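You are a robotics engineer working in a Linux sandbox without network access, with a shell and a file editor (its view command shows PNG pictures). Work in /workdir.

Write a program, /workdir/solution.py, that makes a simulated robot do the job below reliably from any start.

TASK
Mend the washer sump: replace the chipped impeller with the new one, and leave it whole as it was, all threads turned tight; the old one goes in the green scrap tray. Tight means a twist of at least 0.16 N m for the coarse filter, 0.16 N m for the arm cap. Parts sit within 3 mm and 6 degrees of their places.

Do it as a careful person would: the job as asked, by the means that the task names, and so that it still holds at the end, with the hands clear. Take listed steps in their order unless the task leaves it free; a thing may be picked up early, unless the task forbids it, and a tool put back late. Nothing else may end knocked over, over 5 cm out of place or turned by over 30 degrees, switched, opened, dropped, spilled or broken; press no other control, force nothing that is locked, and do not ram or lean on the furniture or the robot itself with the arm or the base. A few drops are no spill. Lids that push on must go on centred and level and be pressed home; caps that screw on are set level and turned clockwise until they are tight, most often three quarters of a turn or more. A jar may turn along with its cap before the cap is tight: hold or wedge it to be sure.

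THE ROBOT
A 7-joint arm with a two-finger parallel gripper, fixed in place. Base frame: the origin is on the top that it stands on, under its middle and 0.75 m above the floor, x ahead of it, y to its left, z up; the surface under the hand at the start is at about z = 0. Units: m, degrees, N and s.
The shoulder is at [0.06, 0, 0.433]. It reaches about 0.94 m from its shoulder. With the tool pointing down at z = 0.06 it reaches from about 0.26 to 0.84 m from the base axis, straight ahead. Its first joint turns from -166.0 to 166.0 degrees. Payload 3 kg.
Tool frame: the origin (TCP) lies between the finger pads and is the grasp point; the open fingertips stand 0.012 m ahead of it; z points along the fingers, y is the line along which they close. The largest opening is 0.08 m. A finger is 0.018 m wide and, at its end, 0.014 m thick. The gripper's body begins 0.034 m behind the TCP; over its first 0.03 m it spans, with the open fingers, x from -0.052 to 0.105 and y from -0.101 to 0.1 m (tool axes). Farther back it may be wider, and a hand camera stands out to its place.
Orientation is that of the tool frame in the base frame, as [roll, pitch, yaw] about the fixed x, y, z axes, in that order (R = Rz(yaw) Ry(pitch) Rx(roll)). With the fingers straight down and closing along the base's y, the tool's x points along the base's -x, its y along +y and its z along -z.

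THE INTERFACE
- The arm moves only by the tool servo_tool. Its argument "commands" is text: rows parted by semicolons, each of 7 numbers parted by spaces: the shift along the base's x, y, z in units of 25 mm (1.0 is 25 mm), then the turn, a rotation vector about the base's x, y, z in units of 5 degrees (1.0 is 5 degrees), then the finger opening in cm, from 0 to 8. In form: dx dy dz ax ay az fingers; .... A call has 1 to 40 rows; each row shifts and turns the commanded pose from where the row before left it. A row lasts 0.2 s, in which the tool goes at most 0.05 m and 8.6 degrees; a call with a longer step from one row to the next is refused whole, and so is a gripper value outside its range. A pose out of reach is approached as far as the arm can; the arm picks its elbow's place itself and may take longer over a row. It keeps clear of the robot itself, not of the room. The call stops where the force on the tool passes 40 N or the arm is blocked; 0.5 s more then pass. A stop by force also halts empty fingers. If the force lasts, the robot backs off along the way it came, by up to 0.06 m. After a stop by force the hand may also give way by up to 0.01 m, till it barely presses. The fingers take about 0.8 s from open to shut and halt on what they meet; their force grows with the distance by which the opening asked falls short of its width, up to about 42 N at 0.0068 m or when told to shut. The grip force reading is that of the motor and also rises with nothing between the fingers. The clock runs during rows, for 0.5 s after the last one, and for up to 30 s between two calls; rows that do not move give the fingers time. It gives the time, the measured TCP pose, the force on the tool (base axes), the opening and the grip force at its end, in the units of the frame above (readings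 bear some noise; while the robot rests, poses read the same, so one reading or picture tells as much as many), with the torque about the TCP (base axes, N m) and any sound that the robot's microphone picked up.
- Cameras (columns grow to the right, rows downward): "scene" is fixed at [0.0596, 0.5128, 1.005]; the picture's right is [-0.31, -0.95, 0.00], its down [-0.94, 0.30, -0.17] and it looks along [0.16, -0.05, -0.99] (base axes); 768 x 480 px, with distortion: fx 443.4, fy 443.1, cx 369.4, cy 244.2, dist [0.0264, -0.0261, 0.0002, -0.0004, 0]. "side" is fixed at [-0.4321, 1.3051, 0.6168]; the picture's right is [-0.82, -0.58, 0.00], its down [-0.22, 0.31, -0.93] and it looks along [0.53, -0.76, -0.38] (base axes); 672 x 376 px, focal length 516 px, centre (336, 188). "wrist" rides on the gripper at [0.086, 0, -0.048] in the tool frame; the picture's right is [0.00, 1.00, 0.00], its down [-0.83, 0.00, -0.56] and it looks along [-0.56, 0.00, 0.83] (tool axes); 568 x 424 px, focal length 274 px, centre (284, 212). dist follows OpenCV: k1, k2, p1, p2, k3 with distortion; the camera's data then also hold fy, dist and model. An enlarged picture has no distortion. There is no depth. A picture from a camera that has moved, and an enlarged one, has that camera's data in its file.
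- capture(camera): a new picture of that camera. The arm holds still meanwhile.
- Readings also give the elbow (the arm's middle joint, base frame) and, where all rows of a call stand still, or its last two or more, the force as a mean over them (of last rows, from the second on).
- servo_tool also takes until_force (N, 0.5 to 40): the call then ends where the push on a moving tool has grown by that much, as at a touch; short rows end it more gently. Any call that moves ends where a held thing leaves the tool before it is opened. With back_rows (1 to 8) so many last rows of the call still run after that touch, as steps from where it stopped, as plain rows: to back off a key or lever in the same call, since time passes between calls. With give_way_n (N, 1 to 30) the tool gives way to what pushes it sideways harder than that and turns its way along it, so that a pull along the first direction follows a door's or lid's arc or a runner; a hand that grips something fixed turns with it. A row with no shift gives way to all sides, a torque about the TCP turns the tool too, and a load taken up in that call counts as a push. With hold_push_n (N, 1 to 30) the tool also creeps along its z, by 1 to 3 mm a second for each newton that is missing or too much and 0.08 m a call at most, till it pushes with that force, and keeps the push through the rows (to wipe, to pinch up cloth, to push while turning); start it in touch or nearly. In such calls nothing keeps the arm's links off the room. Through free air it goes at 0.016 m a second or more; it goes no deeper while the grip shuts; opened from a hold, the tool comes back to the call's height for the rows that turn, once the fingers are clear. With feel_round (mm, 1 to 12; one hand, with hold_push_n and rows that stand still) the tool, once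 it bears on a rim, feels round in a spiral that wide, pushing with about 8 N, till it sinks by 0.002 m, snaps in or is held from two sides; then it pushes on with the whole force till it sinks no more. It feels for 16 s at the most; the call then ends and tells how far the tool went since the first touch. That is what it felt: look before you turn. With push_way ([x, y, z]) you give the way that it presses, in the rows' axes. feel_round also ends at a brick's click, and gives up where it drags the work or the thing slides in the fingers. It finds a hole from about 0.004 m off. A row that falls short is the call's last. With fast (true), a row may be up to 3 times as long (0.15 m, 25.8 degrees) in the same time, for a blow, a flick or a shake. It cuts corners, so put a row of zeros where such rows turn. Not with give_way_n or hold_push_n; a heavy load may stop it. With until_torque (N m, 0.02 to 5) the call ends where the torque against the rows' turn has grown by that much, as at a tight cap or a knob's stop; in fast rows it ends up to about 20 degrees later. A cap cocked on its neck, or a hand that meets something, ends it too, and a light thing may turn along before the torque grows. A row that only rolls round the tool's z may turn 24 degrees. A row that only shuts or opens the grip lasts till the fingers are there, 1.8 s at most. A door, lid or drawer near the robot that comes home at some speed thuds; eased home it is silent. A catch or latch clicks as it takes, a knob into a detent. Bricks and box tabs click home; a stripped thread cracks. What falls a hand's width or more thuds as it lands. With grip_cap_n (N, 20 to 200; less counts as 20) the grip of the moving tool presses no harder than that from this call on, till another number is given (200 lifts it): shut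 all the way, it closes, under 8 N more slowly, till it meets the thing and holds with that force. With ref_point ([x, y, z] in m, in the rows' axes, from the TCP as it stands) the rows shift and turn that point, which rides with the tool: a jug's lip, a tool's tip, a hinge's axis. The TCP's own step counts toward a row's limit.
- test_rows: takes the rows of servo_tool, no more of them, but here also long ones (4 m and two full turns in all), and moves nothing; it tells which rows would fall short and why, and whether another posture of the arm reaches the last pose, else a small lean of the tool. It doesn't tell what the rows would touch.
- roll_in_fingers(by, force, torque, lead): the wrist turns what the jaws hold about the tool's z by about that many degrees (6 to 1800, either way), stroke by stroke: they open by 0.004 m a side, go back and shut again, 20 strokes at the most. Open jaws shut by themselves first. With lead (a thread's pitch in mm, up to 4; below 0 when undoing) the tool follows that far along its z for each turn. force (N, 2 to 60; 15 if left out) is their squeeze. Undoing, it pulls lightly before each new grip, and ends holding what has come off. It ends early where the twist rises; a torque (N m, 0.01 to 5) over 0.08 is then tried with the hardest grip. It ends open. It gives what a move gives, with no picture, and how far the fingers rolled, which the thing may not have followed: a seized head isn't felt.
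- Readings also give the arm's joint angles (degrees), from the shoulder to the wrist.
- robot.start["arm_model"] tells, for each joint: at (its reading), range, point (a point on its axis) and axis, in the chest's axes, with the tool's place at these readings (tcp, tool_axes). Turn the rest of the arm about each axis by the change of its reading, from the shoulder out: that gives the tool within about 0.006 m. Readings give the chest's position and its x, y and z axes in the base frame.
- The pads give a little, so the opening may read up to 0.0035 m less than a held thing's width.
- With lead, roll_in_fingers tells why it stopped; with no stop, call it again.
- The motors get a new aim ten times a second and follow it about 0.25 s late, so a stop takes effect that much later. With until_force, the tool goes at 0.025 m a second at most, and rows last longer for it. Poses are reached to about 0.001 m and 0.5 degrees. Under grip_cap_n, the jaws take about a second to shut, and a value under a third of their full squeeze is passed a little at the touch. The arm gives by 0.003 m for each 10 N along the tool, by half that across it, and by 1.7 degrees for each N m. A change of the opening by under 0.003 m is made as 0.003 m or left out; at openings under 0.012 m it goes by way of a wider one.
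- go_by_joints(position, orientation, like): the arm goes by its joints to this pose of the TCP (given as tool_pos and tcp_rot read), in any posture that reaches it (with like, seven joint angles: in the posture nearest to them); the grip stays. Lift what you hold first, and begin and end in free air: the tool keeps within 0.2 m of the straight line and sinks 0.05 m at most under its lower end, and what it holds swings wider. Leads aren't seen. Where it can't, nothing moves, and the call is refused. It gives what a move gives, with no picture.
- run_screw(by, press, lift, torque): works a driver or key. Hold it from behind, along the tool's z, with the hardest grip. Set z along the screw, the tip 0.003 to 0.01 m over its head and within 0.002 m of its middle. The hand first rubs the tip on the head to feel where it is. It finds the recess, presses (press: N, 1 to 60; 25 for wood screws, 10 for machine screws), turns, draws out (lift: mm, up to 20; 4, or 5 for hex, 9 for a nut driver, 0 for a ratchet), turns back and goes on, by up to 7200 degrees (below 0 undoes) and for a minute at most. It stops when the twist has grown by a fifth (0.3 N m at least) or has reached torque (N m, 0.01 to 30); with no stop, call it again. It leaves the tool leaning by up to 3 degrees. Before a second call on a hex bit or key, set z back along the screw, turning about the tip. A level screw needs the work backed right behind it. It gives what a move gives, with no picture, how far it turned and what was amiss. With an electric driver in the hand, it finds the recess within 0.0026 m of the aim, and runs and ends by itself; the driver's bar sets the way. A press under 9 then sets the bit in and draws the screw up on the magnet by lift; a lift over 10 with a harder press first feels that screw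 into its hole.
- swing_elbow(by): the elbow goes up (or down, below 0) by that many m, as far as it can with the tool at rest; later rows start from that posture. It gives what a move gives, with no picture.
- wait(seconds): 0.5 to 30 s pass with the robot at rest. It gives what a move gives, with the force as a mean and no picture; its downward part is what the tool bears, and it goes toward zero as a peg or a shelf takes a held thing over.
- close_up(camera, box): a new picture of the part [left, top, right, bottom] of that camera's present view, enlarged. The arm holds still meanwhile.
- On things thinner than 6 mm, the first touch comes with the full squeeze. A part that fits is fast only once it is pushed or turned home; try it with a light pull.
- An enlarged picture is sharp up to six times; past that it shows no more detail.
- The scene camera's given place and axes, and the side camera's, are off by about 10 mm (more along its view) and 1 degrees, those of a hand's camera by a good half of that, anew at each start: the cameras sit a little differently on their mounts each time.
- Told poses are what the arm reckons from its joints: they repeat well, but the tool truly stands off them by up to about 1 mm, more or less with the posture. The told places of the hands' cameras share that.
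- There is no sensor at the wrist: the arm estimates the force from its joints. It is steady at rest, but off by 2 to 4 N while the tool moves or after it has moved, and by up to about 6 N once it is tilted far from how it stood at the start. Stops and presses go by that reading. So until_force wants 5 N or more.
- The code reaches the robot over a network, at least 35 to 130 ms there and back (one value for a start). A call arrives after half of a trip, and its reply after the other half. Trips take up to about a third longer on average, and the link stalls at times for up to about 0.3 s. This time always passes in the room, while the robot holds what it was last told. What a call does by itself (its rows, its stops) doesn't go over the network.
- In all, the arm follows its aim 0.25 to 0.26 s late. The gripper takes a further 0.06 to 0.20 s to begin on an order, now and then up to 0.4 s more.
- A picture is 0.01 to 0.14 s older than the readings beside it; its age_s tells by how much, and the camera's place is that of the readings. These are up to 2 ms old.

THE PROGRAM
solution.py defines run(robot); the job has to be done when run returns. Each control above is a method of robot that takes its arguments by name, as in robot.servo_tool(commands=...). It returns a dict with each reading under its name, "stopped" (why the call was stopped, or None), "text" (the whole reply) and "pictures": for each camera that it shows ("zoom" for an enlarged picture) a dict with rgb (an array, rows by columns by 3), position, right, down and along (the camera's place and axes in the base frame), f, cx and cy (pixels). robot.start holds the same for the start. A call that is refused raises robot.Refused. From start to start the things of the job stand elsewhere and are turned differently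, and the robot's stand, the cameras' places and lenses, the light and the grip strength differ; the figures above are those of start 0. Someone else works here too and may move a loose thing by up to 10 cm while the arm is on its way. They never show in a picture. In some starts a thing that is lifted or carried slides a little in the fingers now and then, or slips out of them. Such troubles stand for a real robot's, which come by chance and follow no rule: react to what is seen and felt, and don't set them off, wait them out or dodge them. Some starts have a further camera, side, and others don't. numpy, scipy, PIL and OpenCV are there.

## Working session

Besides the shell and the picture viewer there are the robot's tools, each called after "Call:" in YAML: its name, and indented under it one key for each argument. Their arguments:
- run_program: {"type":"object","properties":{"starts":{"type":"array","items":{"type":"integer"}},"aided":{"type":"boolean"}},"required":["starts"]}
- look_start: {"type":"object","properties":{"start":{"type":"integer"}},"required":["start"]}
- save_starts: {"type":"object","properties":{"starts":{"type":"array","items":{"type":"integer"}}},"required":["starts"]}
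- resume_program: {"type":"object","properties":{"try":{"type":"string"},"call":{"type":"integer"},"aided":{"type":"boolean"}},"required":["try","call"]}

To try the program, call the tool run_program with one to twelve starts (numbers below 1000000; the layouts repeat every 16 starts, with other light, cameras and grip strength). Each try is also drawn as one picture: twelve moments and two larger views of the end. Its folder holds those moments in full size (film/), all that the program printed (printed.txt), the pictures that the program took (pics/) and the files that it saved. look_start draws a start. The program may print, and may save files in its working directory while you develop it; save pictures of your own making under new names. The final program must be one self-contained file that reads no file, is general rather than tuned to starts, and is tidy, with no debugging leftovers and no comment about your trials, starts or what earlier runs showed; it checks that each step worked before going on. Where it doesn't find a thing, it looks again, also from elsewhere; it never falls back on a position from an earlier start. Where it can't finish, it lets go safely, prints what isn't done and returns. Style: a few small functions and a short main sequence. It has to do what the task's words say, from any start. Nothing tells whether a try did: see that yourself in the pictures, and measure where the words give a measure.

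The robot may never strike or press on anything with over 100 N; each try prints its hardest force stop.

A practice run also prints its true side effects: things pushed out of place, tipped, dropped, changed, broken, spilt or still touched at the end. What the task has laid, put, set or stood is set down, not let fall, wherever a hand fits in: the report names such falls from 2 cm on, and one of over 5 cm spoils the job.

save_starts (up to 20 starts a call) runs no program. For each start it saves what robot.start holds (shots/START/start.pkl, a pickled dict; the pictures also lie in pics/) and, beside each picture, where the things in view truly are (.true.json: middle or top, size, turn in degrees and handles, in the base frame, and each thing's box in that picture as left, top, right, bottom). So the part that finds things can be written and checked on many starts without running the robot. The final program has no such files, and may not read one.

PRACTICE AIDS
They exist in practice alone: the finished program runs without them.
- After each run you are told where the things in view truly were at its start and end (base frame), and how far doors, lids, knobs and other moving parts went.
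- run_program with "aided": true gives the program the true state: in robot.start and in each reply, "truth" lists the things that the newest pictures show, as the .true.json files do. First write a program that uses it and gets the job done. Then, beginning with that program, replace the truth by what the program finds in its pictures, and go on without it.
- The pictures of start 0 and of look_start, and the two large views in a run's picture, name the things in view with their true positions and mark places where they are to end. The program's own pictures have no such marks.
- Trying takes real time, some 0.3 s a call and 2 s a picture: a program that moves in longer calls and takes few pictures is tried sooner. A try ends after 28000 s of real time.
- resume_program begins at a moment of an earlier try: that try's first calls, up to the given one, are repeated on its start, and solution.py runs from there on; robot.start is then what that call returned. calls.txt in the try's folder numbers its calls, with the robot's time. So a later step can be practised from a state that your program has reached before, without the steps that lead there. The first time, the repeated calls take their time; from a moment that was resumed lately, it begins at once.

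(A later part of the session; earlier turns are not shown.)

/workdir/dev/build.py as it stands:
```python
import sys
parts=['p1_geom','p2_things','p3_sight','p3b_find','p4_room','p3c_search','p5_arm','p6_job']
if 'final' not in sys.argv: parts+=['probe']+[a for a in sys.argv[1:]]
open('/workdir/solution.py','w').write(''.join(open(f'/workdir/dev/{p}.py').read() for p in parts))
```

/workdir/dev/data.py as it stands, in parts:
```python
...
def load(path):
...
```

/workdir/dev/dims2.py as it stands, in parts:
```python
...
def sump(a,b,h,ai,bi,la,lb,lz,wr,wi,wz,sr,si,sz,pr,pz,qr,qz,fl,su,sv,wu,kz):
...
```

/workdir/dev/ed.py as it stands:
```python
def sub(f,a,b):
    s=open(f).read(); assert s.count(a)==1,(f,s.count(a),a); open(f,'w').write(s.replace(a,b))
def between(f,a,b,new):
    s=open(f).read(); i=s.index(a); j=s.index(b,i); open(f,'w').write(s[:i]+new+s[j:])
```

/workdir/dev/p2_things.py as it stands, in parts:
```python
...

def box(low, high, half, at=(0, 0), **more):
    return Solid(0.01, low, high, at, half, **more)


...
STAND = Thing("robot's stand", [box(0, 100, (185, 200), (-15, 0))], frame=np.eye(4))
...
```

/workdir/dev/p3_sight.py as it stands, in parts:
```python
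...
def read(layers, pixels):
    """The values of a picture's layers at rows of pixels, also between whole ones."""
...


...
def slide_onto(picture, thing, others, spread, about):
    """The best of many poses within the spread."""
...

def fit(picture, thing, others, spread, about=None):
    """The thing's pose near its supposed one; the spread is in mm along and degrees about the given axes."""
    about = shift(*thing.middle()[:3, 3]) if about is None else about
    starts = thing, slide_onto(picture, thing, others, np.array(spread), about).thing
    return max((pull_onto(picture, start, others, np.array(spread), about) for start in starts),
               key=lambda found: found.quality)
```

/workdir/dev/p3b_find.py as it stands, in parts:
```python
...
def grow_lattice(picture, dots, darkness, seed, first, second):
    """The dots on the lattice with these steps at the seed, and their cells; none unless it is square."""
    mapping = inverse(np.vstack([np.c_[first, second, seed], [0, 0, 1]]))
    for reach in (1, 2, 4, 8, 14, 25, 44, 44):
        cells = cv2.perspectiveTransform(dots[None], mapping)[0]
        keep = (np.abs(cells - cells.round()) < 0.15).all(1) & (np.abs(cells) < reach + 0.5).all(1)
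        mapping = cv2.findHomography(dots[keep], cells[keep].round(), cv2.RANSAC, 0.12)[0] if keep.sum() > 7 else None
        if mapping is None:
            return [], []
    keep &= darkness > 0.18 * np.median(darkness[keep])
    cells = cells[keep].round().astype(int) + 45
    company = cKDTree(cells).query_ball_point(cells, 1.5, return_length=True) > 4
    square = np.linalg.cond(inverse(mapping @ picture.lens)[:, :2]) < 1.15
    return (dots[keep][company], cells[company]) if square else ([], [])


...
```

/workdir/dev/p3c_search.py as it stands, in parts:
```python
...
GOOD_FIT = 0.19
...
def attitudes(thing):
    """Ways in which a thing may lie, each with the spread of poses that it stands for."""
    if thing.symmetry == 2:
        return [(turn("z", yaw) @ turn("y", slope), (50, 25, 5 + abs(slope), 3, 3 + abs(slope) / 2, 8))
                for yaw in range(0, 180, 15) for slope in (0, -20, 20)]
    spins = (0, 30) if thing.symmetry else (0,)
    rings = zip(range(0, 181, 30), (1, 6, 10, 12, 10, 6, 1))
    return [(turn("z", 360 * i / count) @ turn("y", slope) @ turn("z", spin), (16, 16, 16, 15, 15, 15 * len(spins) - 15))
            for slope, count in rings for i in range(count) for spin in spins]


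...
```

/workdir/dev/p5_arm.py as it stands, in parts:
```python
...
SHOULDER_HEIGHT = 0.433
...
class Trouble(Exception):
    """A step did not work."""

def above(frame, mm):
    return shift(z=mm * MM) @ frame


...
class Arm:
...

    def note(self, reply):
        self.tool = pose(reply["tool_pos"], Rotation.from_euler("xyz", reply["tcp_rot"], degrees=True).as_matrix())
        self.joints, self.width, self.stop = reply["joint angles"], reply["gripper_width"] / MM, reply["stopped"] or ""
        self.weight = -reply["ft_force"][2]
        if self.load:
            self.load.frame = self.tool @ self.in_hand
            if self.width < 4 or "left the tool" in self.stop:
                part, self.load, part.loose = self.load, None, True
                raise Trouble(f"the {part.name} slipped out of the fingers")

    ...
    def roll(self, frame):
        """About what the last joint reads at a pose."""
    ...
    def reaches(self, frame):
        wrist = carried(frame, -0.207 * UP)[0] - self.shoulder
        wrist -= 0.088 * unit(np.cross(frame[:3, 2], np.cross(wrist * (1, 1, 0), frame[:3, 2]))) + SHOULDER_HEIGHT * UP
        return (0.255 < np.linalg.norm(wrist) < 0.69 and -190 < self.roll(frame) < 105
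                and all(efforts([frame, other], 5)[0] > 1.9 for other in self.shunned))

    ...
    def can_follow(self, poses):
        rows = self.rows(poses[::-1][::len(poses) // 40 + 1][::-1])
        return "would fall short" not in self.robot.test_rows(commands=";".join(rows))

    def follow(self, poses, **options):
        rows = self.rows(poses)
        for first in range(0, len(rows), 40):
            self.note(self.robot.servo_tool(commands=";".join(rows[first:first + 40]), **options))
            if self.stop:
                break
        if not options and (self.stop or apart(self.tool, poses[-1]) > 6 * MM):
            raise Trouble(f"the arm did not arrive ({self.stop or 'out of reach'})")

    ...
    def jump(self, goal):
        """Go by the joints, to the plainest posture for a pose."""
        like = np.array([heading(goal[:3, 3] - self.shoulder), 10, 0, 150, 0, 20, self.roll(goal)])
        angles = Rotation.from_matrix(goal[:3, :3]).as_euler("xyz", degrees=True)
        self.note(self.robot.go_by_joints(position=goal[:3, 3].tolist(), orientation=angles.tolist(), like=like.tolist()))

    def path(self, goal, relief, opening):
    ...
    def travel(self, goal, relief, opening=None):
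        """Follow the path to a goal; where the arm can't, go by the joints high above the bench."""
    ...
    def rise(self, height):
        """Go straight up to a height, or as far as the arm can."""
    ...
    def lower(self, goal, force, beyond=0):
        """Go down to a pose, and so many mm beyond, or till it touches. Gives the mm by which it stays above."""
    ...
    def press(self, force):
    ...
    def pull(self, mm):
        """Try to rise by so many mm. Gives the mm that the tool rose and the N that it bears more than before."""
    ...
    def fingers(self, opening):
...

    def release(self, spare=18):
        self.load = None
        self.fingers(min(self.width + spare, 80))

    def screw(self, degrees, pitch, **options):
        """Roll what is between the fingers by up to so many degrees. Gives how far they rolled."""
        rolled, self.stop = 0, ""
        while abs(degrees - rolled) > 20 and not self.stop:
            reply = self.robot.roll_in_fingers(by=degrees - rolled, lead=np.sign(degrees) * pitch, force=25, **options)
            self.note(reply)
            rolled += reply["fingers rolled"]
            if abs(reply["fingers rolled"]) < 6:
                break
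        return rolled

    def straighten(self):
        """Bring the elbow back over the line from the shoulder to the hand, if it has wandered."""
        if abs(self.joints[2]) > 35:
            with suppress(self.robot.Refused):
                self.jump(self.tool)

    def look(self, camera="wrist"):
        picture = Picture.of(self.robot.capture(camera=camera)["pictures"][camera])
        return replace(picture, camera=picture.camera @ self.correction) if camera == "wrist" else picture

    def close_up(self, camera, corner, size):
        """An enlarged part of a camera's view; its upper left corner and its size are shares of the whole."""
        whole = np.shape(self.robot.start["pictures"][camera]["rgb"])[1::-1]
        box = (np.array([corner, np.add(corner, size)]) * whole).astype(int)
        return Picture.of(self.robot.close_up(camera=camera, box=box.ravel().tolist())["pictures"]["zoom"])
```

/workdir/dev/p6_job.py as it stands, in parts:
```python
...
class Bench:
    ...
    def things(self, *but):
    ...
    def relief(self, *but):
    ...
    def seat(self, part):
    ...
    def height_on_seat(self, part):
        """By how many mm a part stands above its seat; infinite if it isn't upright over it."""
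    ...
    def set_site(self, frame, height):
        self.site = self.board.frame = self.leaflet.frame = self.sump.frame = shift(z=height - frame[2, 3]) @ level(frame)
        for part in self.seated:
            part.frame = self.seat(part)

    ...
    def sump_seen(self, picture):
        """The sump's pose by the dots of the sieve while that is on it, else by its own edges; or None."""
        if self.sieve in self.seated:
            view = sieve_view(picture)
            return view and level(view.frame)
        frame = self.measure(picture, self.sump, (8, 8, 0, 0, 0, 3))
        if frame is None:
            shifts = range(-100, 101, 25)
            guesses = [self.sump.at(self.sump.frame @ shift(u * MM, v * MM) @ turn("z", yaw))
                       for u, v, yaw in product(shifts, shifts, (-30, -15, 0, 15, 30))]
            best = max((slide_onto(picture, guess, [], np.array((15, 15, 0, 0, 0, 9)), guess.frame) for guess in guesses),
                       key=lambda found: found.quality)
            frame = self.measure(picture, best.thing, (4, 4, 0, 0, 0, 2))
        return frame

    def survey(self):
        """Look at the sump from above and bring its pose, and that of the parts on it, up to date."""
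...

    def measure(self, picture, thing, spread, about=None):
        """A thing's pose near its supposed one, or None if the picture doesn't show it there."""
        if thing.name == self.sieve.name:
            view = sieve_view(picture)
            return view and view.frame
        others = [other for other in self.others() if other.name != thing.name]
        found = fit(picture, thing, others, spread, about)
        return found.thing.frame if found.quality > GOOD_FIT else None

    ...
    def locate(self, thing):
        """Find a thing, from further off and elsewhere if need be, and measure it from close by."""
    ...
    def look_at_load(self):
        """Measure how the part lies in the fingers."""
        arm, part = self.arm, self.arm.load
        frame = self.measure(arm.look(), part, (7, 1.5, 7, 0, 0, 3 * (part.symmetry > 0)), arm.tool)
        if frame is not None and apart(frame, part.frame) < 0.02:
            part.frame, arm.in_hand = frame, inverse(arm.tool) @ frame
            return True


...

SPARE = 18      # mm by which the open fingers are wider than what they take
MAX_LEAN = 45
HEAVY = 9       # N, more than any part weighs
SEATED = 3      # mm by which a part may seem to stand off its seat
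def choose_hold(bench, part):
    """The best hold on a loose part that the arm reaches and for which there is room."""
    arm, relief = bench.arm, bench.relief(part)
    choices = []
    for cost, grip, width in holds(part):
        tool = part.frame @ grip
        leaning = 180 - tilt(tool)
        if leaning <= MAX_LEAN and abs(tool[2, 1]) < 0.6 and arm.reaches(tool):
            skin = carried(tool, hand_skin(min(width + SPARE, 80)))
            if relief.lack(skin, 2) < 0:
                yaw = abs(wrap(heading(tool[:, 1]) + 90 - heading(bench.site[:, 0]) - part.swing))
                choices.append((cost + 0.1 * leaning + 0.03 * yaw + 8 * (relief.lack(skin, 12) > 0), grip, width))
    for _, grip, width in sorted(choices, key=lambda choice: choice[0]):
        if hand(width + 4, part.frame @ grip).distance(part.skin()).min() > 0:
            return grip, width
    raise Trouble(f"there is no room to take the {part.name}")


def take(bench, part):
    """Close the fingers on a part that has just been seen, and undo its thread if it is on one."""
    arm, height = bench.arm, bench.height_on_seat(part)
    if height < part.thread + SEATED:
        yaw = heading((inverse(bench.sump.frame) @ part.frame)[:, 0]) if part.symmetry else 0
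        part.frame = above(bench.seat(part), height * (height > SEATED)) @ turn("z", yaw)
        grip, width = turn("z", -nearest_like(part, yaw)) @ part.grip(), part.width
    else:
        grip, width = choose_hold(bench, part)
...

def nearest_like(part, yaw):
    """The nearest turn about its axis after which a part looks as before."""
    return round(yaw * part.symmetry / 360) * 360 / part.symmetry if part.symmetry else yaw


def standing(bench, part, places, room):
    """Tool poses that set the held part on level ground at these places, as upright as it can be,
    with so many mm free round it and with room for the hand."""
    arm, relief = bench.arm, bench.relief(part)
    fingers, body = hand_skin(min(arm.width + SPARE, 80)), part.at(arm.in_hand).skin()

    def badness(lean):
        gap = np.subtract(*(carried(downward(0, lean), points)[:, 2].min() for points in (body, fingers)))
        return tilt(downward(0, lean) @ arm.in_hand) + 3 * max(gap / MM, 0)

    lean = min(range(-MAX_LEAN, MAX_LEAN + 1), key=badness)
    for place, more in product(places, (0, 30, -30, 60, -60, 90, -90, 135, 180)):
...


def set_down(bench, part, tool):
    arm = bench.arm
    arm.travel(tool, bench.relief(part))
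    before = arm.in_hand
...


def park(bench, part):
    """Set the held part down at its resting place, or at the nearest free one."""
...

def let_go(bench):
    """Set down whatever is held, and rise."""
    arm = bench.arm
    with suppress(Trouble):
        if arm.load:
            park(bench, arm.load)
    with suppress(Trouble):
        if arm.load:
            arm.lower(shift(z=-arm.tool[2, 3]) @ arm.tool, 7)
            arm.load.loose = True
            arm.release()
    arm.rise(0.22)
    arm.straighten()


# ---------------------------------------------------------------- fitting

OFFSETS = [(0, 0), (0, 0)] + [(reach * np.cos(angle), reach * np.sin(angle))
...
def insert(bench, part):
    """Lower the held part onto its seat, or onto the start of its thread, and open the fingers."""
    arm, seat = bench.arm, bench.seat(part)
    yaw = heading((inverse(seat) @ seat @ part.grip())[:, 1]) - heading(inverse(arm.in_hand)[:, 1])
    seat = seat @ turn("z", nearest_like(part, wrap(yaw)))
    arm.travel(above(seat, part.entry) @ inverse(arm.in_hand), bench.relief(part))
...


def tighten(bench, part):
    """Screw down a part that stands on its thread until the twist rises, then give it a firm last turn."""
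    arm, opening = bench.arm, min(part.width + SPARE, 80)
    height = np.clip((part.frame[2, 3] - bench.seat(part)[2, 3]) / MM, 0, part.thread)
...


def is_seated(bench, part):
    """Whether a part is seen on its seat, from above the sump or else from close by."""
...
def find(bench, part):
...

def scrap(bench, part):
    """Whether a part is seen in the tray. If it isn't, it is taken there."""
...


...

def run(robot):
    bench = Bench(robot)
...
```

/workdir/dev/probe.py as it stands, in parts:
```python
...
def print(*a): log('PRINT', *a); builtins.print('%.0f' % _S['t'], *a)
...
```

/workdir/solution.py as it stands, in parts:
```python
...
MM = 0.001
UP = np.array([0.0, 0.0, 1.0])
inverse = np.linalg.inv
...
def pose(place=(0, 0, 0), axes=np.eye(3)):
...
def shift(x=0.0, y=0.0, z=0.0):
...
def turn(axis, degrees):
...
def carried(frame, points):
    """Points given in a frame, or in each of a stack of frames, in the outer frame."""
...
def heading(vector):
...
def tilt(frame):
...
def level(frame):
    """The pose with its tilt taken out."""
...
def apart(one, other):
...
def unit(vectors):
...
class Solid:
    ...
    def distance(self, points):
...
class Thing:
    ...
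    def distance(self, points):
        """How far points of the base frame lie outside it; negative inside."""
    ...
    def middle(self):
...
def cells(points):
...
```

```bash
cd /workdir/dev; python3 - <<'E'
from ed import *
# --- sight / find / room / search: line lengths
sub('p3b_find.py',"""        mapping = cv2.findHomography(dots[keep], cells[keep].round(), cv2.RANSAC, 0.12)[0] if keep.sum() > 7 else None
        if mapping is None:
            return [], []
""","""        if keep.sum() < 8:
            return [], []
        mapping = cv2.findHomography(dots[keep], cells[keep].round(), cv2.RANSAC, 0.12)[0]
        if mapping is None:
            return [], []
""")
sub('p3c_search.py',"""    spins = (0, 30) if thing.symmetry else (0,)
    rings = zip(range(0, 181, 30), (1, 6, 10, 12, 10, 6, 1))
    return [(turn("z", 360 * i / count) @ turn("y", slope) @ turn("z", spin), (16, 16, 16, 15, 15, 15 * len(spins) - 15))
            for slope, count in rings for i in range(count) for spin in spins]
""","""    spins, spread = (0, 30) if thing.symmetry else (0,), (16, 16, 16, 15, 15, 15 * (thing.symmetry > 0))
    rings = zip(range(0, 181, 30), (1, 6, 10, 12, 10, 6, 1))
    return [(turn("z", 360 * i / count) @ turn("y", slope) @ turn("z", spin), spread)
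            for slope, count in rings for i in range(count) for spin in spins]
""")
sub('p3_sight.py',"""def fit(picture, thing, others, spread, about=None):""","""def best_guess(picture, guesses, others, spread):
    return max((slide_onto(picture, guess, others, np.array(spread), guess.frame) for guess in guesses),
               key=lambda found: found.quality).thing


def fit(picture, thing, others, spread, about=None):""") if False else None

# --- arm
sub('p5_arm.py',"""    def note(self, reply):
        self.tool = pose(reply["tool_pos"], Rotation.from_euler("xyz", reply["tcp_rot"], degrees=True).as_matrix())
        self.joints, self.width, self.stop = reply["joint angles"], reply["gripper_width"] / MM, reply["stopped"] or ""
        self.weight = -reply["ft_force"][2]
""","""    def ask(self, control, **arguments):
        try:
            return getattr(self.robot, control)(**arguments)
        except self.robot.Refused as refusal:
            raise Trouble(f"the robot refused: {refusal}") from refusal

    def note(self, reply):
        self.tool = pose(reply["tool_pos"], Rotation.from_euler("xyz", reply["tcp_rot"], degrees=True).as_matrix())
        self.joints, self.stop = reply["joint angles"], reply["stopped"] or ""
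        self.width, self.weight = reply["gripper_width"] / MM, -reply["ft_force"][2]
""")
sub('p5_arm.py',"""        wrist = carried(frame, -0.207 * UP)[0] - self.shoulder
        wrist -= 0.088 * unit(np.cross(frame[:3, 2], np.cross(wrist * (1, 1, 0), frame[:3, 2]))) + SHOULDER_HEIGHT * UP
        return (0.255 < np.linalg.norm(wrist) < 0.69 and -190 < self.roll(frame) < 105
""","""        flange = carried(frame, -0.207 * UP)[0] - self.shoulder
        wrist = flange - 0.088 * unit(np.cross(frame[:3, 2], np.cross(flange * (1, 1, 0), frame[:3, 2])))
        return (0.255 < np.linalg.norm(wrist - SHOULDER_HEIGHT * UP) < 0.69 and -190 < self.roll(frame) < 105
""")
sub('p5_arm.py','self.robot.test_rows(commands=";".join(rows))','self.ask("test_rows", commands=";".join(rows))')
sub('p5_arm.py','self.robot.servo_tool(commands=','self.ask("servo_tool", commands=')
sub('p5_arm.py',"""        like = np.array([heading(goal[:3, 3] - self.shoulder), 10, 0, 150, 0, 20, self.roll(goal)])
        angles = Rotation.from_matrix(goal[:3, :3]).as_euler("xyz", degrees=True)
        self.note(self.robot.go_by_joints(position=goal[:3, 3].tolist(), orientation=angles.tolist(), like=like.tolist()))
""","""        like = [float(heading(goal[:3, 3] - self.shoulder)), 10, 0, 150, 0, 20, float(self.roll(goal))]
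        angles = Rotation.from_matrix(goal[:3, :3]).as_euler("xyz", degrees=True).tolist()
        self.note(self.ask("go_by_joints", position=goal[:3, 3].tolist(), orientation=angles, like=like))
""")
sub('p5_arm.py',"""            reply = self.robot.roll_in_fingers(by=degrees - rolled, lead=np.sign(degrees) * pitch, force=25, **options)
""","""            reply = self.ask("roll_in_fingers", by=degrees - rolled, lead=lead, force=25, **options)
""")
sub('p5_arm.py','rolled, self.stop = 0, ""','rolled, lead, self.stop = 0, np.sign(degrees) * pitch, ""')
sub('p5_arm.py',"with suppress(self.robot.Refused):","with suppress(Trouble):")
sub('p5_arm.py','self.robot.capture(camera=camera)','self.ask("capture", camera=camera)')
sub('p5_arm.py','self.robot.close_up(camera=camera,','self.ask("close_up", camera=camera,')
sub('p5_arm.py',"""    def release(self, spare=18):
        self.load = None
        self.fingers(min(self.width + spare, 80))
""","""    def release(self):
        self.load = None
        self.fingers(opening_for(self.width))
""")
sub('p5_arm.py',"""def above(frame, mm):""","""def opening_for(width):
    \"\"\"The mm between the open fingers for a thing of this width.\"\"\"
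    return min(width + 18, 80)


def above(frame, mm):""")

# --- job
s=open('p6_job.py').read()
s=s.replace("SPARE = 18      # mm by which the open fingers are wider than what they take\n","")
s=s.replace("min(width + SPARE, 80)","opening_for(width)").replace("min(arm.width + SPARE, 80)","opening_for(arm.width)").replace("min(part.width + SPARE, 80)","opening_for(part.width)")
open('p6_job.py','w').write(s)
sub('p6_job.py',"""        self.site = self.board.frame = self.leaflet.frame = self.sump.frame = shift(z=height - frame[2, 3]) @ level(frame)
""","""        self.site = shift(z=height - frame[2, 3]) @ level(frame)
        self.board.frame = self.leaflet.frame = self.sump.frame = self.site
""")
sub('p6_job.py',"""            best = max((slide_onto(picture, guess, [], np.array((15, 15, 0, 0, 0, 9)), guess.frame) for guess in guesses),
                       key=lambda found: found.quality)
            frame = self.measure(picture, best.thing, (4, 4, 0, 0, 0, 2))
""","""            fits = [slide_onto(picture, guess, [], np.array((15, 15, 0, 0, 0, 9)), guess.frame) for guess in guesses]
            frame = self.measure(picture, max(fits, key=lambda found: found.quality).thing, (4, 4, 0, 0, 0, 2))
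""")
sub('p6_job.py',"def measure(self, picture, thing, spread, about=None):","def measure(self, picture, thing, spread, about=None, least=GOOD_FIT):")
sub('p6_job.py',"return found.thing.frame if found.quality > GOOD_FIT else None","return found.thing.frame if found.quality > least else None")
sub('p6_job.py',"""        \"\"\"Measure how the part lies in the fingers.\"\"\"
        arm, part = self.arm, self.arm.load
        frame = self.measure(arm.look(), part, (7, 1.5, 7, 0, 0, 3 * (part.symmetry > 0)), arm.tool)
        if frame is not None and apart(frame, part.frame) < 0.02:
            part.frame, arm.in_hand = frame, inverse(arm.tool) @ frame
            return True
""","""        \"\"\"Measure how the part lies in the fingers. It is known to be there, so a fainter outline will do.\"\"\"
        arm, part = self.arm, self.arm.load
        frame = self.measure(arm.look(), part, (7, 1.5, 7, 0, 0, 3 * (part.symmetry > 0)), arm.tool, 0.65 * GOOD_FIT)
        if frame is None or apart(frame, part.frame) > 0.02:
            return False
        part.frame, arm.in_hand = frame, inverse(arm.tool) @ frame
        return True
""")
between('p6_job.py','def take(bench, part):','def standing(',
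'''def grasp(bench, part, grip, width):
    """Come down on a part and close the fingers on it."""
    arm, tool = bench.arm, part.frame @ grip
    arm.travel(tool, bench.relief(), opening_for(width))
    arm.shunned.append(tool)
    if arm.lower(tool, 12) > 3:
        raise Trouble(f"the fingers met something on the way to the {part.name}")
    arm.fingers(0)
    if abs(arm.width - width) > 5:
        arm.fingers(opening_for(width))
        raise Trouble(f"the fingers did not close on the {part.name}")


def unscrew(arm, part):
    arm.screw(-360 * part.thread / part.pitch - 720, part.pitch)
    if "come off" not in arm.stop:
        arm.fingers(opening_for(part.width))
        raise Trouble(f"the {part.name} did not come off its thread")


def take(bench, part):
    """Take a part that has just been seen, undoing its thread if it is on one, and lift it a little."""
    arm, height = bench.arm, bench.height_on_seat(part)
    on_seat = height < part.thread + SEATED
    if on_seat:
        yaw = heading((inverse(bench.sump.frame) @ part.frame)[:, 0]) if part.symmetry else 0
        part.frame = above(bench.seat(part), height * (height > SEATED)) @ turn("z", yaw)
        grip, width = turn("z", -nearest_like(part, yaw)) @ part.grip(), part.width
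    else:
        grip, width = choose_hold(bench, part)
    grasp(bench, part, grip, width)
    if on_seat and part.thread:
        unscrew(arm, part)
    arm.load, arm.in_hand = part, inverse(grip)
    risen, weight = arm.pull(10)
    if risen < 8 or weight > HEAVY:
        arm.press(HEAVY + 3)
        arm.release()
        raise Trouble(f"the {part.name} is stuck")
    arm.shunned.pop()
    bench.seated = [other for other in bench.seated if other is not part]


''')
sub('p2_things.py','''def box(low, high, half''','''def nearest_like(part, yaw):
    """The nearest turn about its axis after which a part looks as before."""
    return round(yaw * part.symmetry / 360) * 360 / part.symmetry if part.symmetry else yaw


def box(low, high, half''')
sub('p6_job.py',"""def set_down(bench, part, tool):
""","""def set_down(bench, part, tool):
    \"\"\"Lower the held part until it touches. Only if that is at about the expected height, let go of it.\"\"\"
""")
between('p6_job.py','def let_go(bench):','# ---------------------------------------------------------------- fitting','''def let_go(bench):
    """Set down whatever is held, at a free place or else where it is, and rise with open fingers."""
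    arm = bench.arm
    with suppress(Trouble):
        if arm.load:
            park(bench, arm.load)
    with suppress(Trouble):
        if arm.load:
            arm.load.loose = True
            arm.lower(shift(z=-arm.tool[2, 3]) @ arm.tool, 7)
        if arm.opening == 0:
            arm.release()
    arm.rise(0.22)
    arm.straighten()


''')
sub('p6_job.py',"""    yaw = heading((inverse(seat) @ seat @ part.grip())[:, 1]) - heading(inverse(arm.in_hand)[:, 1])
""","""    yaw = heading(part.grip()[:, 1]) - heading(inverse(arm.in_hand)[:, 1])
""")
between('p6_job.py','def scrap(bench, part):','def run(robot):','''def in_tray(bench, part):
    x, y, _ = carried(inverse(bench.tray.frame), part.middle()[:3, 3])[0]
    return bench.tray.solids[-1].distance(np.array([[x, y, 0.01]]))[0] < 0


def scrap(bench, part):
    """Whether a part is seen in the tray. If it isn't, it is taken there."""
    bench.locate(bench.tray)
    find(bench, part)
    if in_tray(bench, part):
        return True
    take(bench, part)
    tool = next(standing(bench, part, [bench.tray.frame[:3, 3]], 4), None)
    if tool is None or not set_down(bench, part, tool):
        raise Trouble(f"the {part.name} could not be set in the tray")
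    return False


def put_on(bench, part):
    """Fit a part, and give whether it is then seen on its seat. One that lies askew is first stood upright."""
    bench.locate(part)
    if bench.height_on_seat(part) > part.thread + SEATED:
        upright = tilt(part.frame) < 6
        take(bench, part)
        if not upright or tilt(bench.arm.in_hand @ part.grip()) > 12:
            park(bench, part)
            return False
        insert(bench, part)
    if part.thread:
        tighten(bench, part)
    if not is_seated(bench, part):
        return False
    bench.seated.append(part)
    return True


def take_stock(bench, everything):
    """Look again at the sump, and if asked for all that lies about."""
    with suppress(Trouble):
        bench.survey()
    if everything:
        for thing in bench.things(STAND, bench.board, bench.leaflet, bench.sump, *bench.seated):
            with suppress(Trouble):
                bench.locate(thing)


def persist(bench, step, *things):
    """Try a step until it reports success, letting go safely after each mishap."""
    for attempt in range(10):
        try:
            if attempt and bench.site is not None:
                take_stock(bench, everything=attempt in (3, 6))
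            if step(bench, *things):
                return True
        except (Trouble, np.linalg.LinAlgError, cv2.error) as trouble:
            print("Trying again:", trouble)
            let_go(bench)
    return False


''')
E
python3 build.py final; awk 'length>120 {print FILENAME": "FNR": "length}' ../solution.py; python3 -c "import ast;ast.parse(open('../solution.py').read())"; grep -n "SPARE\|robot\." ../solution.py; wc -l ../solution.py
```

```text
705:        self.shoulder = np.array(robot.start["arm_model"]["point"][0]) * (1, 1, 0)
711:        self.note(robot.start)
716:        except self.robot.Refused as refusal:
868:        whole = np.shape(self.robot.start["pictures"][camera]["rgb"])[1::-1]
1337 ../solution.py
```

```bash
cd /workdir/dev; cat > drop2.py <<'E'


_RNG = {}
def _hook(robot, name, k):
    b = _S['bench']
    if not _RNG:
        _RNG.update(r=np.random.default_rng(int(robot.start['pictures']['wrist']['rgb'].sum()) + DROP_SEED), seen=set())
    if name != 'servo_tool' or not b.arm.load or len(k) > 1: return k
    part = b.arm.load; key = part.name, b.parts[-2].frame is not None and apart(b.parts[-2].frame, b.tray.frame) < .05
    if key in _RNG['seen']: return k
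    _RNG['seen'].add(key)
    if _RNG['r'].random() > DROP_P.get(part.name, DROP_P['']): return k
    rows = np.array([r.split() for r in k['commands'].split(';')], float); want = _RNG['r'].uniform(5, 45) / 25; out = []
    for r in rows:
        d = np.linalg.norm(r[:3]); s = min(1, want / max(d, 1e-6)); out.append(' '.join('%.3f' % x for x in r[:6] * s) + ' 0'); want -= d
        if want <= 0: break
    w = min(b.arm.width / 10 + .8, 8)
    res = robot.r.servo_tool(commands=';'.join(out + ['0 0 0 0 0 0 %.2f' % w] * 3)); _S['n'] += 1
    log('DROPPED', part.name, 'tool', np.round(carried(inverse(b.site), np.array(res['tool_pos']))[0] / MM))
    return dict(commands='0 0 1.2 0 0 0 %.2f;0 0 0.4 0 0 0 %.2f;0 0 0 0 0 0 0;0 0 0 0 0 0 0' % (w, w))
DROP_SEED, DROP_P = 0, {'': .4}
E
python3 build.py drop2
```

```text
(no output)
```

Call:
run_program:
  starts: [210,211,212,213,214,215,216,225]
  aided: true

```text
start 210: the program ran to its end; ended at 913 s after 401 calls; force stops 0; side effects: none; picture: runs/038_start210/film.png
truly, at the start (base frame, m): new impeller middle [0.535, 0.306, 0.025], turned 15.0 degrees; flat sieve middle [0.472, 0.019, 0.08], turned -135.0 degrees; fine filter middle [0.443, 0.042, 0.053], turned -135.0 degrees; bearing ring middle [0.418, -0.035, 0.085], turned -135.0 degrees; spray arm middle [0.418, -0.035, 0.107], turned -135.0 degrees; coarse filter middle [0.443, 0.042, 0.06], turned -135.0 degrees; arm cap middle [0.418, -0.035, 0.125], turned -135.0 degrees; scrap tray top [0.652, 0.196, 0.016], turned 16.0 degrees; leaflet middle [0.632, -0.141, 0.145], turned -135.0 degrees; washer sump middle [0.472, 0.019, 0.07], turned -135.0 degrees; dishwasher sump board middle [0.521, -0.031, 0.006], turned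 -135.0 degrees
truly, at the end (base frame, m): new impeller middle [0.522, 0.07, 0.033], turned -15.0 degrees; flat sieve middle [0.47, 0.019, 0.08], turned -135.0 degrees; fine filter middle [0.442, 0.042, 0.053], turned -135.0 degrees; bearing ring middle [0.416, -0.034, 0.085], turned -135.0 degrees; spray arm middle [0.416, -0.035, 0.107], turned -135.0 degrees; coarse filter middle [0.442, 0.041, 0.06], turned 45.0 degrees; arm cap middle [0.416, -0.035, 0.125], turned 30.0 degrees; chipped impeller middle [0.653, 0.197, 0.029], turned -136.0 degrees; scrap tray top [0.652, 0.196, 0.016], turned 16.0 degrees; green scrap tray middle [0.652, 0.196, 0.023], turned 16.0 degrees; washer sump middle [0.47, 0.019, 0.07], turned -135.0 degrees; dishwasher sump board middle [0.521, -0.031, 0.006], turned -135.0 degrees; red tea towel middle [0.774, 0.461, 0.032], its own corners [[0.833, 0.586, 0.001], [0.742, 0.453, 0.001], [0.771, 0.39, 0.007], [0.833, 0.496, 0.065]], 14% lying open; leaflet middle [0.632, -0.141, 0.145], turned -135.0 degrees
295 Trying again: the fine filter slipped out of the fingers
348 Trying again: the flat sieve slipped out of the fingers
913 The sump is mended.

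start 211: the program ran to its end; ended at 1069 s after 495 calls; force stops 0; side effects: none; picture: runs/038_start211/film.png
truly, at the start (base frame, m): new impeller middle [0.514, 0.228, 0.025], turned 162.0 degrees; flat sieve middle [0.472, 0.019, 0.08], turned -135.0 degrees; fine filter middle [0.443, 0.042, 0.053], turned -135.0 degrees; bearing ring middle [0.418, -0.035, 0.085], turned -135.0 degrees; spray arm middle [0.418, -0.035, 0.107], turned -135.0 degrees; coarse filter middle [0.443, 0.042, 0.06], turned -135.0 degrees; arm cap middle [0.418, -0.035, 0.125], turned -135.0 degrees; scrap tray top [0.666, 0.178, 0.016], turned -135.0 degrees; green scrap tray middle [0.666, 0.178, 0.023], turned -135.0 degrees; washer sump middle [0.472, 0.019, 0.07], turned -135.0 degrees; dishwasher sump board middle [0.521, -0.03, 0.006], turned -135.0 degrees; leaflet middle [0.632, -0.141, 0.145], turned -135.0 degrees; red tea towel middle [0.774, 0.461, 0.032], its own corners [[0.833, 0.586, 0.001], [0.741, 0.454, 0.001], [0.771, 0.391, 0.007], [0.833, 0.496, 0.065]], 14% lying open
truly, at the end (base frame, m): new impeller middle [0.522, 0.069, 0.033], turned 165.0 degrees; flat sieve middle [0.471, 0.019, 0.08], turned -135.0 degrees; fine filter middle [0.443, 0.041, 0.053], turned -135.0 degrees; bearing ring middle [0.418, -0.035, 0.085], turned -134.0 degrees; spray arm middle [0.418, -0.036, 0.107], turned -135.0 degrees; coarse filter middle [0.443, 0.041, 0.06], turned 46.0 degrees; arm cap middle [0.417, -0.035, 0.125], turned -90.0 degrees; chipped impeller middle [0.667, 0.179, 0.029], turned -136.0 degrees; scrap tray top [0.666, 0.178, 0.016], turned -135.0 degrees; green scrap tray middle [0.666, 0.178, 0.023], turned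 -135.0 degrees; washer sump middle [0.471, 0.019, 0.07], turned -135.0 degrees; dishwasher sump board middle [0.521, -0.03, 0.006], turned -135.0 degrees; leaflet middle [0.632, -0.141, 0.145], turned -135.0 degrees; red tea towel middle [0.774, 0.461, 0.032], its own corners [[0.833, 0.586, 0.001], [0.741, 0.454, 0.001], [0.771, 0.391, 0.007], [0.833, 0.496, 0.065]], 14% lying open
162 Trying again: the arm cap slipped out of the fingers
282 Trying again: the bearing ring slipped out of the fingers
405 Trying again: the fine filter slipped out of the fingers
458 Trying again: the flat sieve slipped out of the fingers
609 Trying again: the pump cover slipped out of the fingers
750 Trying again: the coarse filter slipped out of the fingers
918 Trying again: the arm cap slipped out of the fingers
1069 The sump is mended.

start 212: the program ran to its end; ended at 878 s after 393 calls; force stops 0; side effects: none; picture: runs/038_start212/film.png
truly, at the start (base frame, m): new impeller middle [0.465, 0.201, 0.025], turned 105.0 degrees; flat sieve middle [0.472, 0.019, 0.08], turned -135.0 degrees; fine filter middle [0.443, 0.042, 0.053], turned -135.0 degrees; bearing ring middle [0.418, -0.035, 0.085], turned -135.0 degrees; spray arm middle [0.418, -0.035, 0.107], turned -135.0 degrees; coarse filter middle [0.443, 0.042, 0.06], turned -135.0 degrees; arm cap middle [0.418, -0.035, 0.125], turned -135.0 degrees; scrap tray top [0.666, 0.178, 0.016], turned -135.0 degrees; washer sump middle [0.472, 0.019, 0.07], turned -135.0 degrees; leaflet middle [0.632, -0.141, 0.145], turned -135.0 degrees; dishwasher sump board middle [0.521, -0.031, 0.006], turned -135.0 degrees; green scrap tray middle [0.666, 0.178, 0.023], turned -135.0 degrees
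truly, at the end (base frame, m): new impeller middle [0.521, 0.07, 0.033], turned 104.0 degrees; flat sieve middle [0.47, 0.02, 0.08], turned -135.0 degrees; fine filter middle [0.441, 0.042, 0.053], turned -134.0 degrees; bearing ring middle [0.417, -0.034, 0.085], turned -163.0 degrees; spray arm middle [0.416, -0.034, 0.107], turned -135.0 degrees; coarse filter middle [0.442, 0.042, 0.06], turned 45.0 degrees; arm cap middle [0.416, -0.034, 0.125], turned 41.0 degrees; chipped impeller middle [0.665, 0.178, 0.029], turned -126.0 degrees; scrap tray top [0.666, 0.178, 0.016], turned -135.0 degrees; green scrap tray middle [0.666, 0.178, 0.023], turned -135.0 degrees; washer sump middle [0.47, 0.02, 0.07], turned -135.0 degrees; dishwasher sump board middle [0.521, -0.031, 0.006], turned -135.0 degrees; leaflet middle [0.632, -0.141, 0.145], turned -135.0 degrees; red tea towel middle [0.774, 0.461, 0.032], its own corners [[0.833, 0.586, 0.001], [0.742, 0.453, 0.001], [0.771, 0.39, 0.007], [0.833, 0.496, 0.065]], 14% lying open
212 Trying again: the bearing ring slipped out of the fingers
454 Trying again: the new impeller slipped out of the fingers
878 The sump is mended.

start 213: the program ran to its end; ended at 968 s after 456 calls; force stops 0; side effects: none; picture: runs/038_start213/film.png
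truly, at the start (base frame, m): new impeller middle [0.19, 0.564, 0.025], turned -112.0 degrees; flat sieve middle [0.32, 0.347, 0.08], turned -90.0 degrees; fine filter middle [0.284, 0.343, 0.053], turned -90.0 degrees; bearing ring middle [0.32, 0.271, 0.085], turned -90.0 degrees; spray arm middle [0.32, 0.271, 0.107], turned -90.0 degrees; coarse filter middle [0.284, 0.343, 0.06], turned -90.0 degrees; arm cap middle [0.32, 0.271, 0.125], turned -90.0 degrees; scrap tray top [0.302, 0.608, 0.016], turned 57.0 degrees
truly, at the end (base frame, m): new impeller middle [0.319, 0.42, 0.033], turned -91.0 degrees; flat sieve middle [0.318, 0.348, 0.08], turned -90.0 degrees; fine filter middle [0.282, 0.344, 0.053], turned -90.0 degrees; bearing ring middle [0.318, 0.272, 0.085], turned -120.0 degrees; spray arm middle [0.318, 0.271, 0.107], turned -90.0 degrees; coarse filter middle [0.283, 0.344, 0.06], turned 89.0 degrees; arm cap middle [0.318, 0.271, 0.125], turned 89.0 degrees; chipped impeller middle [0.303, 0.609, 0.029], turned -109.0 degrees; scrap tray top [0.302, 0.608, 0.016], turned 57.0 degrees; green scrap tray middle [0.302, 0.608, 0.023], turned 57.0 degrees; washer sump middle [0.319, 0.347, 0.07], turned -90.0 degrees; red tea towel middle [0.221, 0.874, 0.032], its own corners [[0.174, 1.004, 0.001], [0.203, 0.845, 0.001], [0.269, 0.821, 0.007], [0.238, 0.94, 0.065]], 14% lying open; dishwasher sump board middle [0.39, 0.347, 0.006], turned -90.0 degrees; leaflet middle [0.547, 0.347, 0.145], turned -90.0 degrees
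290 Trying again: the fine filter slipped out of the fingers
536 Trying again: the fine filter slipped out of the fingers
669 Trying again: the bearing ring slipped out of the fingers
736 Trying again: the spray arm slipped out of the fingers
819 Trying again: the arm cap slipped out of the fingers
968 The sump is mended.

start 214: the program ran to its end; ended at 1073 s after 513 calls; force stops 0; side effects: none; picture: runs/038_start214/film.png
truly, at the start (base frame, m): new impeller middle [0.134, 0.553, 0.025], turned -66.0 degrees; flat sieve middle [0.32, 0.347, 0.08], turned -90.0 degrees; fine filter middle [0.284, 0.343, 0.053], turned -90.0 degrees; bearing ring middle [0.32, 0.271, 0.085], turned -90.0 degrees; spray arm middle [0.32, 0.271, 0.107], turned -90.0 degrees; coarse filter middle [0.284, 0.343, 0.06], turned -90.0 degrees; arm cap middle [0.32, 0.271, 0.125], turned -90.0 degrees; scrap tray top [0.345, 0.597, 0.016], turned -90.0 degrees; washer sump middle [0.32, 0.347, 0.07], turned -90.0 degrees
truly, at the end (base frame, m): new impeller middle [0.319, 0.418, 0.033], turned -30.0 degrees; flat sieve middle [0.318, 0.346, 0.08], turned -90.0 degrees; fine filter middle [0.282, 0.342, 0.053], turned -143.0 degrees; bearing ring middle [0.318, 0.269, 0.085], turned -77.0 degrees; spray arm middle [0.319, 0.269, 0.107], turned -90.0 degrees; coarse filter middle [0.283, 0.342, 0.06], turned -150.0 degrees; arm cap middle [0.319, 0.27, 0.125], turned -95.0 degrees; chipped impeller middle [0.345, 0.597, 0.029], turned -102.0 degrees; scrap tray top [0.345, 0.597, 0.016], turned -90.0 degrees; green scrap tray middle [0.345, 0.597, 0.023], turned -90.0 degrees; washer sump middle [0.319, 0.346, 0.07], turned -90.0 degrees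; dishwasher sump board middle [0.39, 0.347, 0.006], turned -90.0 degrees; leaflet middle [0.547, 0.347, 0.145], turned -90.0 degrees; red tea towel middle [0.221, 0.874, 0.032], its own corners [[0.174, 1.004, 0.001], [0.203, 0.845, 0.001], [0.269, 0.821, 0.007], [0.238, 0.94, 0.065]], 14% lying open
162 Trying again: the arm cap slipped out of the fingers
319 Trying again: the coarse filter slipped out of the fingers
385 Trying again: the fine filter slipped out of the fingers
438 Trying again: the flat sieve slipped out of the fingers
504 Trying again: the pump cover slipped out of the fingers
689 Trying again: the fine filter slipped out of the fingers
923 Trying again: the arm cap slipped out of the fingers
1073 The sump is mended.

start 215: the program ran to its end; ended at 1067 s after 487 calls; force stops 0; side effects: none; picture: runs/038_start215/film.png
truly, at the start (base frame, m): new impeller middle [0.516, 0.25, 0.025], turned -163.0 degrees; flat sieve middle [0.472, 0.019, 0.08], turned -135.0 degrees; fine filter middle [0.443, 0.042, 0.053], turned -135.0 degrees; bearing ring middle [0.418, -0.035, 0.085], turned -135.0 degrees; spray arm middle [0.418, -0.035, 0.107], turned -135.0 degrees; coarse filter middle [0.443, 0.042, 0.06], turned -135.0 degrees; arm cap middle [0.418, -0.035, 0.125], turned -135.0 degrees; scrap tray top [0.666, 0.178, 0.016], turned -135.0 degrees; washer sump middle [0.472, 0.019, 0.07], turned -135.0 degrees; dishwasher sump board middle [0.521, -0.031, 0.006], turned -135.0 degrees; leaflet middle [0.632, -0.141, 0.145], turned -135.0 degrees; green scrap tray middle [0.666, 0.178, 0.023], turned -135.0 degrees
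truly, at the end (base frame, m): new impeller middle [0.522, 0.07, 0.033], turned 165.0 degrees; flat sieve middle [0.472, 0.019, 0.08], turned -135.0 degrees; fine filter middle [0.443, 0.042, 0.053], turned -133.0 degrees; bearing ring middle [0.418, -0.035, 0.085], turned -134.0 degrees; spray arm middle [0.418, -0.035, 0.107], turned -135.0 degrees; coarse filter middle [0.443, 0.042, 0.06], turned 46.0 degrees; arm cap middle [0.418, -0.035, 0.125], turned 15.0 degrees; chipped impeller middle [0.668, 0.178, 0.029], turned -135.0 degrees; scrap tray top [0.666, 0.178, 0.016], turned -135.0 degrees; green scrap tray middle [0.666, 0.178, 0.023], turned -135.0 degrees; washer sump middle [0.472, 0.019, 0.07], turned -135.0 degrees; dishwasher sump board middle [0.521, -0.031, 0.006], turned -135.0 degrees; leaflet middle [0.632, -0.141, 0.145], turned -135.0 degrees; red tea towel middle [0.774, 0.461, 0.032], its own corners [[0.833, 0.586, 0.001], [0.742, 0.453, 0.001], [0.771, 0.39, 0.007], [0.833, 0.496, 0.065]], 14% lying open
190 Trying again: the spray arm slipped out of the fingers
463 Trying again: the new impeller slipped out of the fingers
499 Trying again: the fingers did not close on the new impeller
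566 Trying again: the pump cover slipped out of the fingers
771 Trying again: the bearing ring slipped out of the fingers
837 Trying again: the spray arm slipped out of the fingers
911 Trying again: the arm cap slipped out of the fingers
1067 The sump is mended.

start 216: the program ran to its end; ended at 1387 s after 675 calls; force stops 0; side effects: none; picture: runs/038_start216/film.png
truly, at the start (base frame, m): new impeller middle [0.436, 0.192, 0.025], turned -79.0 degrees; flat sieve middle [0.472, 0.019, 0.08], turned -135.0 degrees; fine filter middle [0.443, 0.042, 0.053], turned -135.0 degrees; bearing ring middle [0.418, -0.035, 0.085], turned -135.0 degrees; spray arm middle [0.418, -0.035, 0.107], turned -135.0 degrees; coarse filter middle [0.443, 0.042, 0.06], turned -135.0 degrees; arm cap middle [0.418, -0.035, 0.125], turned -135.0 degrees; scrap tray top [0.666, 0.178, 0.016], turned -135.0 degrees; washer sump middle [0.472, 0.019, 0.07], turned -135.0 degrees; leaflet middle [0.632, -0.141, 0.145], turned -135.0 degrees; dishwasher sump board middle [0.521, -0.031, 0.006], turned -135.0 degrees; green scrap tray middle [0.666, 0.178, 0.023], turned -135.0 degrees
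truly, at the end (base frame, m): new impeller middle [0.523, 0.065, 0.033], turned -79.0 degrees; flat sieve middle [0.47, 0.019, 0.08], turned -139.0 degrees; fine filter middle [0.443, 0.043, 0.053], turned -94.0 degrees; bearing ring middle [0.412, -0.032, 0.085], turned -138.0 degrees; spray arm middle [0.412, -0.032, 0.107], turned -139.0 degrees; coarse filter middle [0.443, 0.042, 0.06], turned 78.0 degrees; arm cap middle [0.412, -0.032, 0.125], turned -97.0 degrees; chipped impeller middle [0.667, 0.178, 0.029], turned -135.0 degrees; scrap tray top [0.666, 0.178, 0.016], turned -135.0 degrees; green scrap tray middle [0.666, 0.178, 0.023], turned -135.0 degrees; washer sump middle [0.469, 0.018, 0.07], turned -139.0 degrees; dishwasher sump board middle [0.521, -0.031, 0.006], turned -135.0 degrees; leaflet middle [0.632, -0.141, 0.145], turned -135.0 degrees; red tea towel middle [0.774, 0.461, 0.032], its own corners [[0.833, 0.586, 0.001], [0.742, 0.453, 0.001], [0.771, 0.39, 0.007], [0.833, 0.496, 0.065]], 14% lying open
163 Trying again: the arm cap slipped out of the fingers
244 Trying again: the spray arm slipped out of the fingers
314 Trying again: the bearing ring slipped out of the fingers
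414 Trying again: the coarse filter slipped out of the fingers
493 Trying again: the flat sieve slipped out of the fingers
707 Trying again: the pump cover slipped out of the fingers
781 Trying again: the flat sieve slipped out of the fingers
850 Trying again: the fine filter slipped out of the fingers
905 Trying again: there is no place for the fine filter
952 Trying again: the fingers met something on the way to the fine filter
990 Trying again: the fingers met something on the way to the fine filter
1067 Trying again: the coarse filter slipped out of the fingers
1173 Trying again: the bearing ring slipped out of the fingers
1387 The sump is mended.

start 225: the program ran to its end; ended at 575 s after 234 calls; force stops 3, the hardest at 43 N; side effects: dw sump was pushed out of place; picture: runs/038_start225/film.png
truly, at the start (base frame, m): new impeller middle [0.226, 0.419, 0.025], turned 60.0 degrees; flat sieve middle [0.32, 0.247, 0.08], turned -90.0 degrees; fine filter middle [0.284, 0.243, 0.053], turned -90.0 degrees; bearing ring middle [0.32, 0.171, 0.085], turned -90.0 degrees; spray arm middle [0.32, 0.171, 0.107], turned -90.0 degrees; coarse filter middle [0.284, 0.243, 0.06], turned -90.0 degrees; arm cap middle [0.32, 0.171, 0.125], turned -90.0 degrees; scrap tray top [0.345, 0.497, 0.016], turned -90.0 degrees; green scrap tray middle [0.345, 0.497, 0.023], turned -90.0 degrees; washer sump middle [0.32, 0.247, 0.07], turned -90.0 degrees; dishwasher sump board middle [0.39, 0.247, 0.006], turned -90.0 degrees; red tea towel middle [0.221, 0.774, 0.032], its own corners [[0.174, 0.904, 0.001], [0.204, 0.745, 0.001], [0.269, 0.721, 0.007], [0.238, 0.84, 0.065]], 14% lying open
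truly, at the end (base frame, m): new impeller middle [0.229, 0.537, 0.025], turned 120.0 degrees; flat sieve middle [0.296, 0.411, 0.08], turned -110.0 degrees; fine filter middle [0.261, 0.42, 0.053], turned -110.0 degrees; bearing ring middle [0.27, 0.339, 0.085], turned -136.0 degrees; spray arm middle [0.269, 0.339, 0.107], turned 153.0 degrees; coarse filter middle [0.26, 0.419, 0.06], turned -110.0 degrees; arm cap middle [0.287, 0.375, 0.088], turned 177.0 degrees; scrap tray top [0.379, 0.572, 0.016], turned -110.0 degrees; red tea towel middle [0.221, 0.774, 0.032], its own corners [[0.174, 0.904, 0.001], [0.204, 0.745, 0.001], [0.269, 0.721, 0.007], [0.238, 0.84, 0.065]], 14% lying open
164 Trying again: the arm did not arrive (stopped in row 14: the force on the tool passed its limit at 43 N (the readings are from after the stop); the commanded pose is now the measured one)
218 Trying again: the arm cap slipped out of the fingers
278 Trying again: the robot refused: it found no way there; nothing moved
399 Trying again: the robot refused: it found no way there; nothing moved
417 Trying again: the robot refused: it found no way there; nothing moved
455 Trying again: the robot refused: it found no way there; nothing moved
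505 Trying again: the robot refused: it found no way there; nothing moved
540 Trying again: the robot refused: it found no way there; nothing moved
556 Trying again: the robot refused: it found no way there; nothing moved
573 Trying again: the robot refused: it found no way there; nothing moved
575 Not done: take off the arm cap; take off the spray arm; take off the bearing ring; take off the coarse filter; take off the fine filter; take off the flat sieve; take off the pump cover; put the chipped impeller in the tray; fit the new impeller; fit the pump cover; fit the flat sieve; fit the fine filter; fit the coarse filter; fit the bearing ring; fit the spray arm; fit the arm cap; see that the chipped impeller is still in the tray
```

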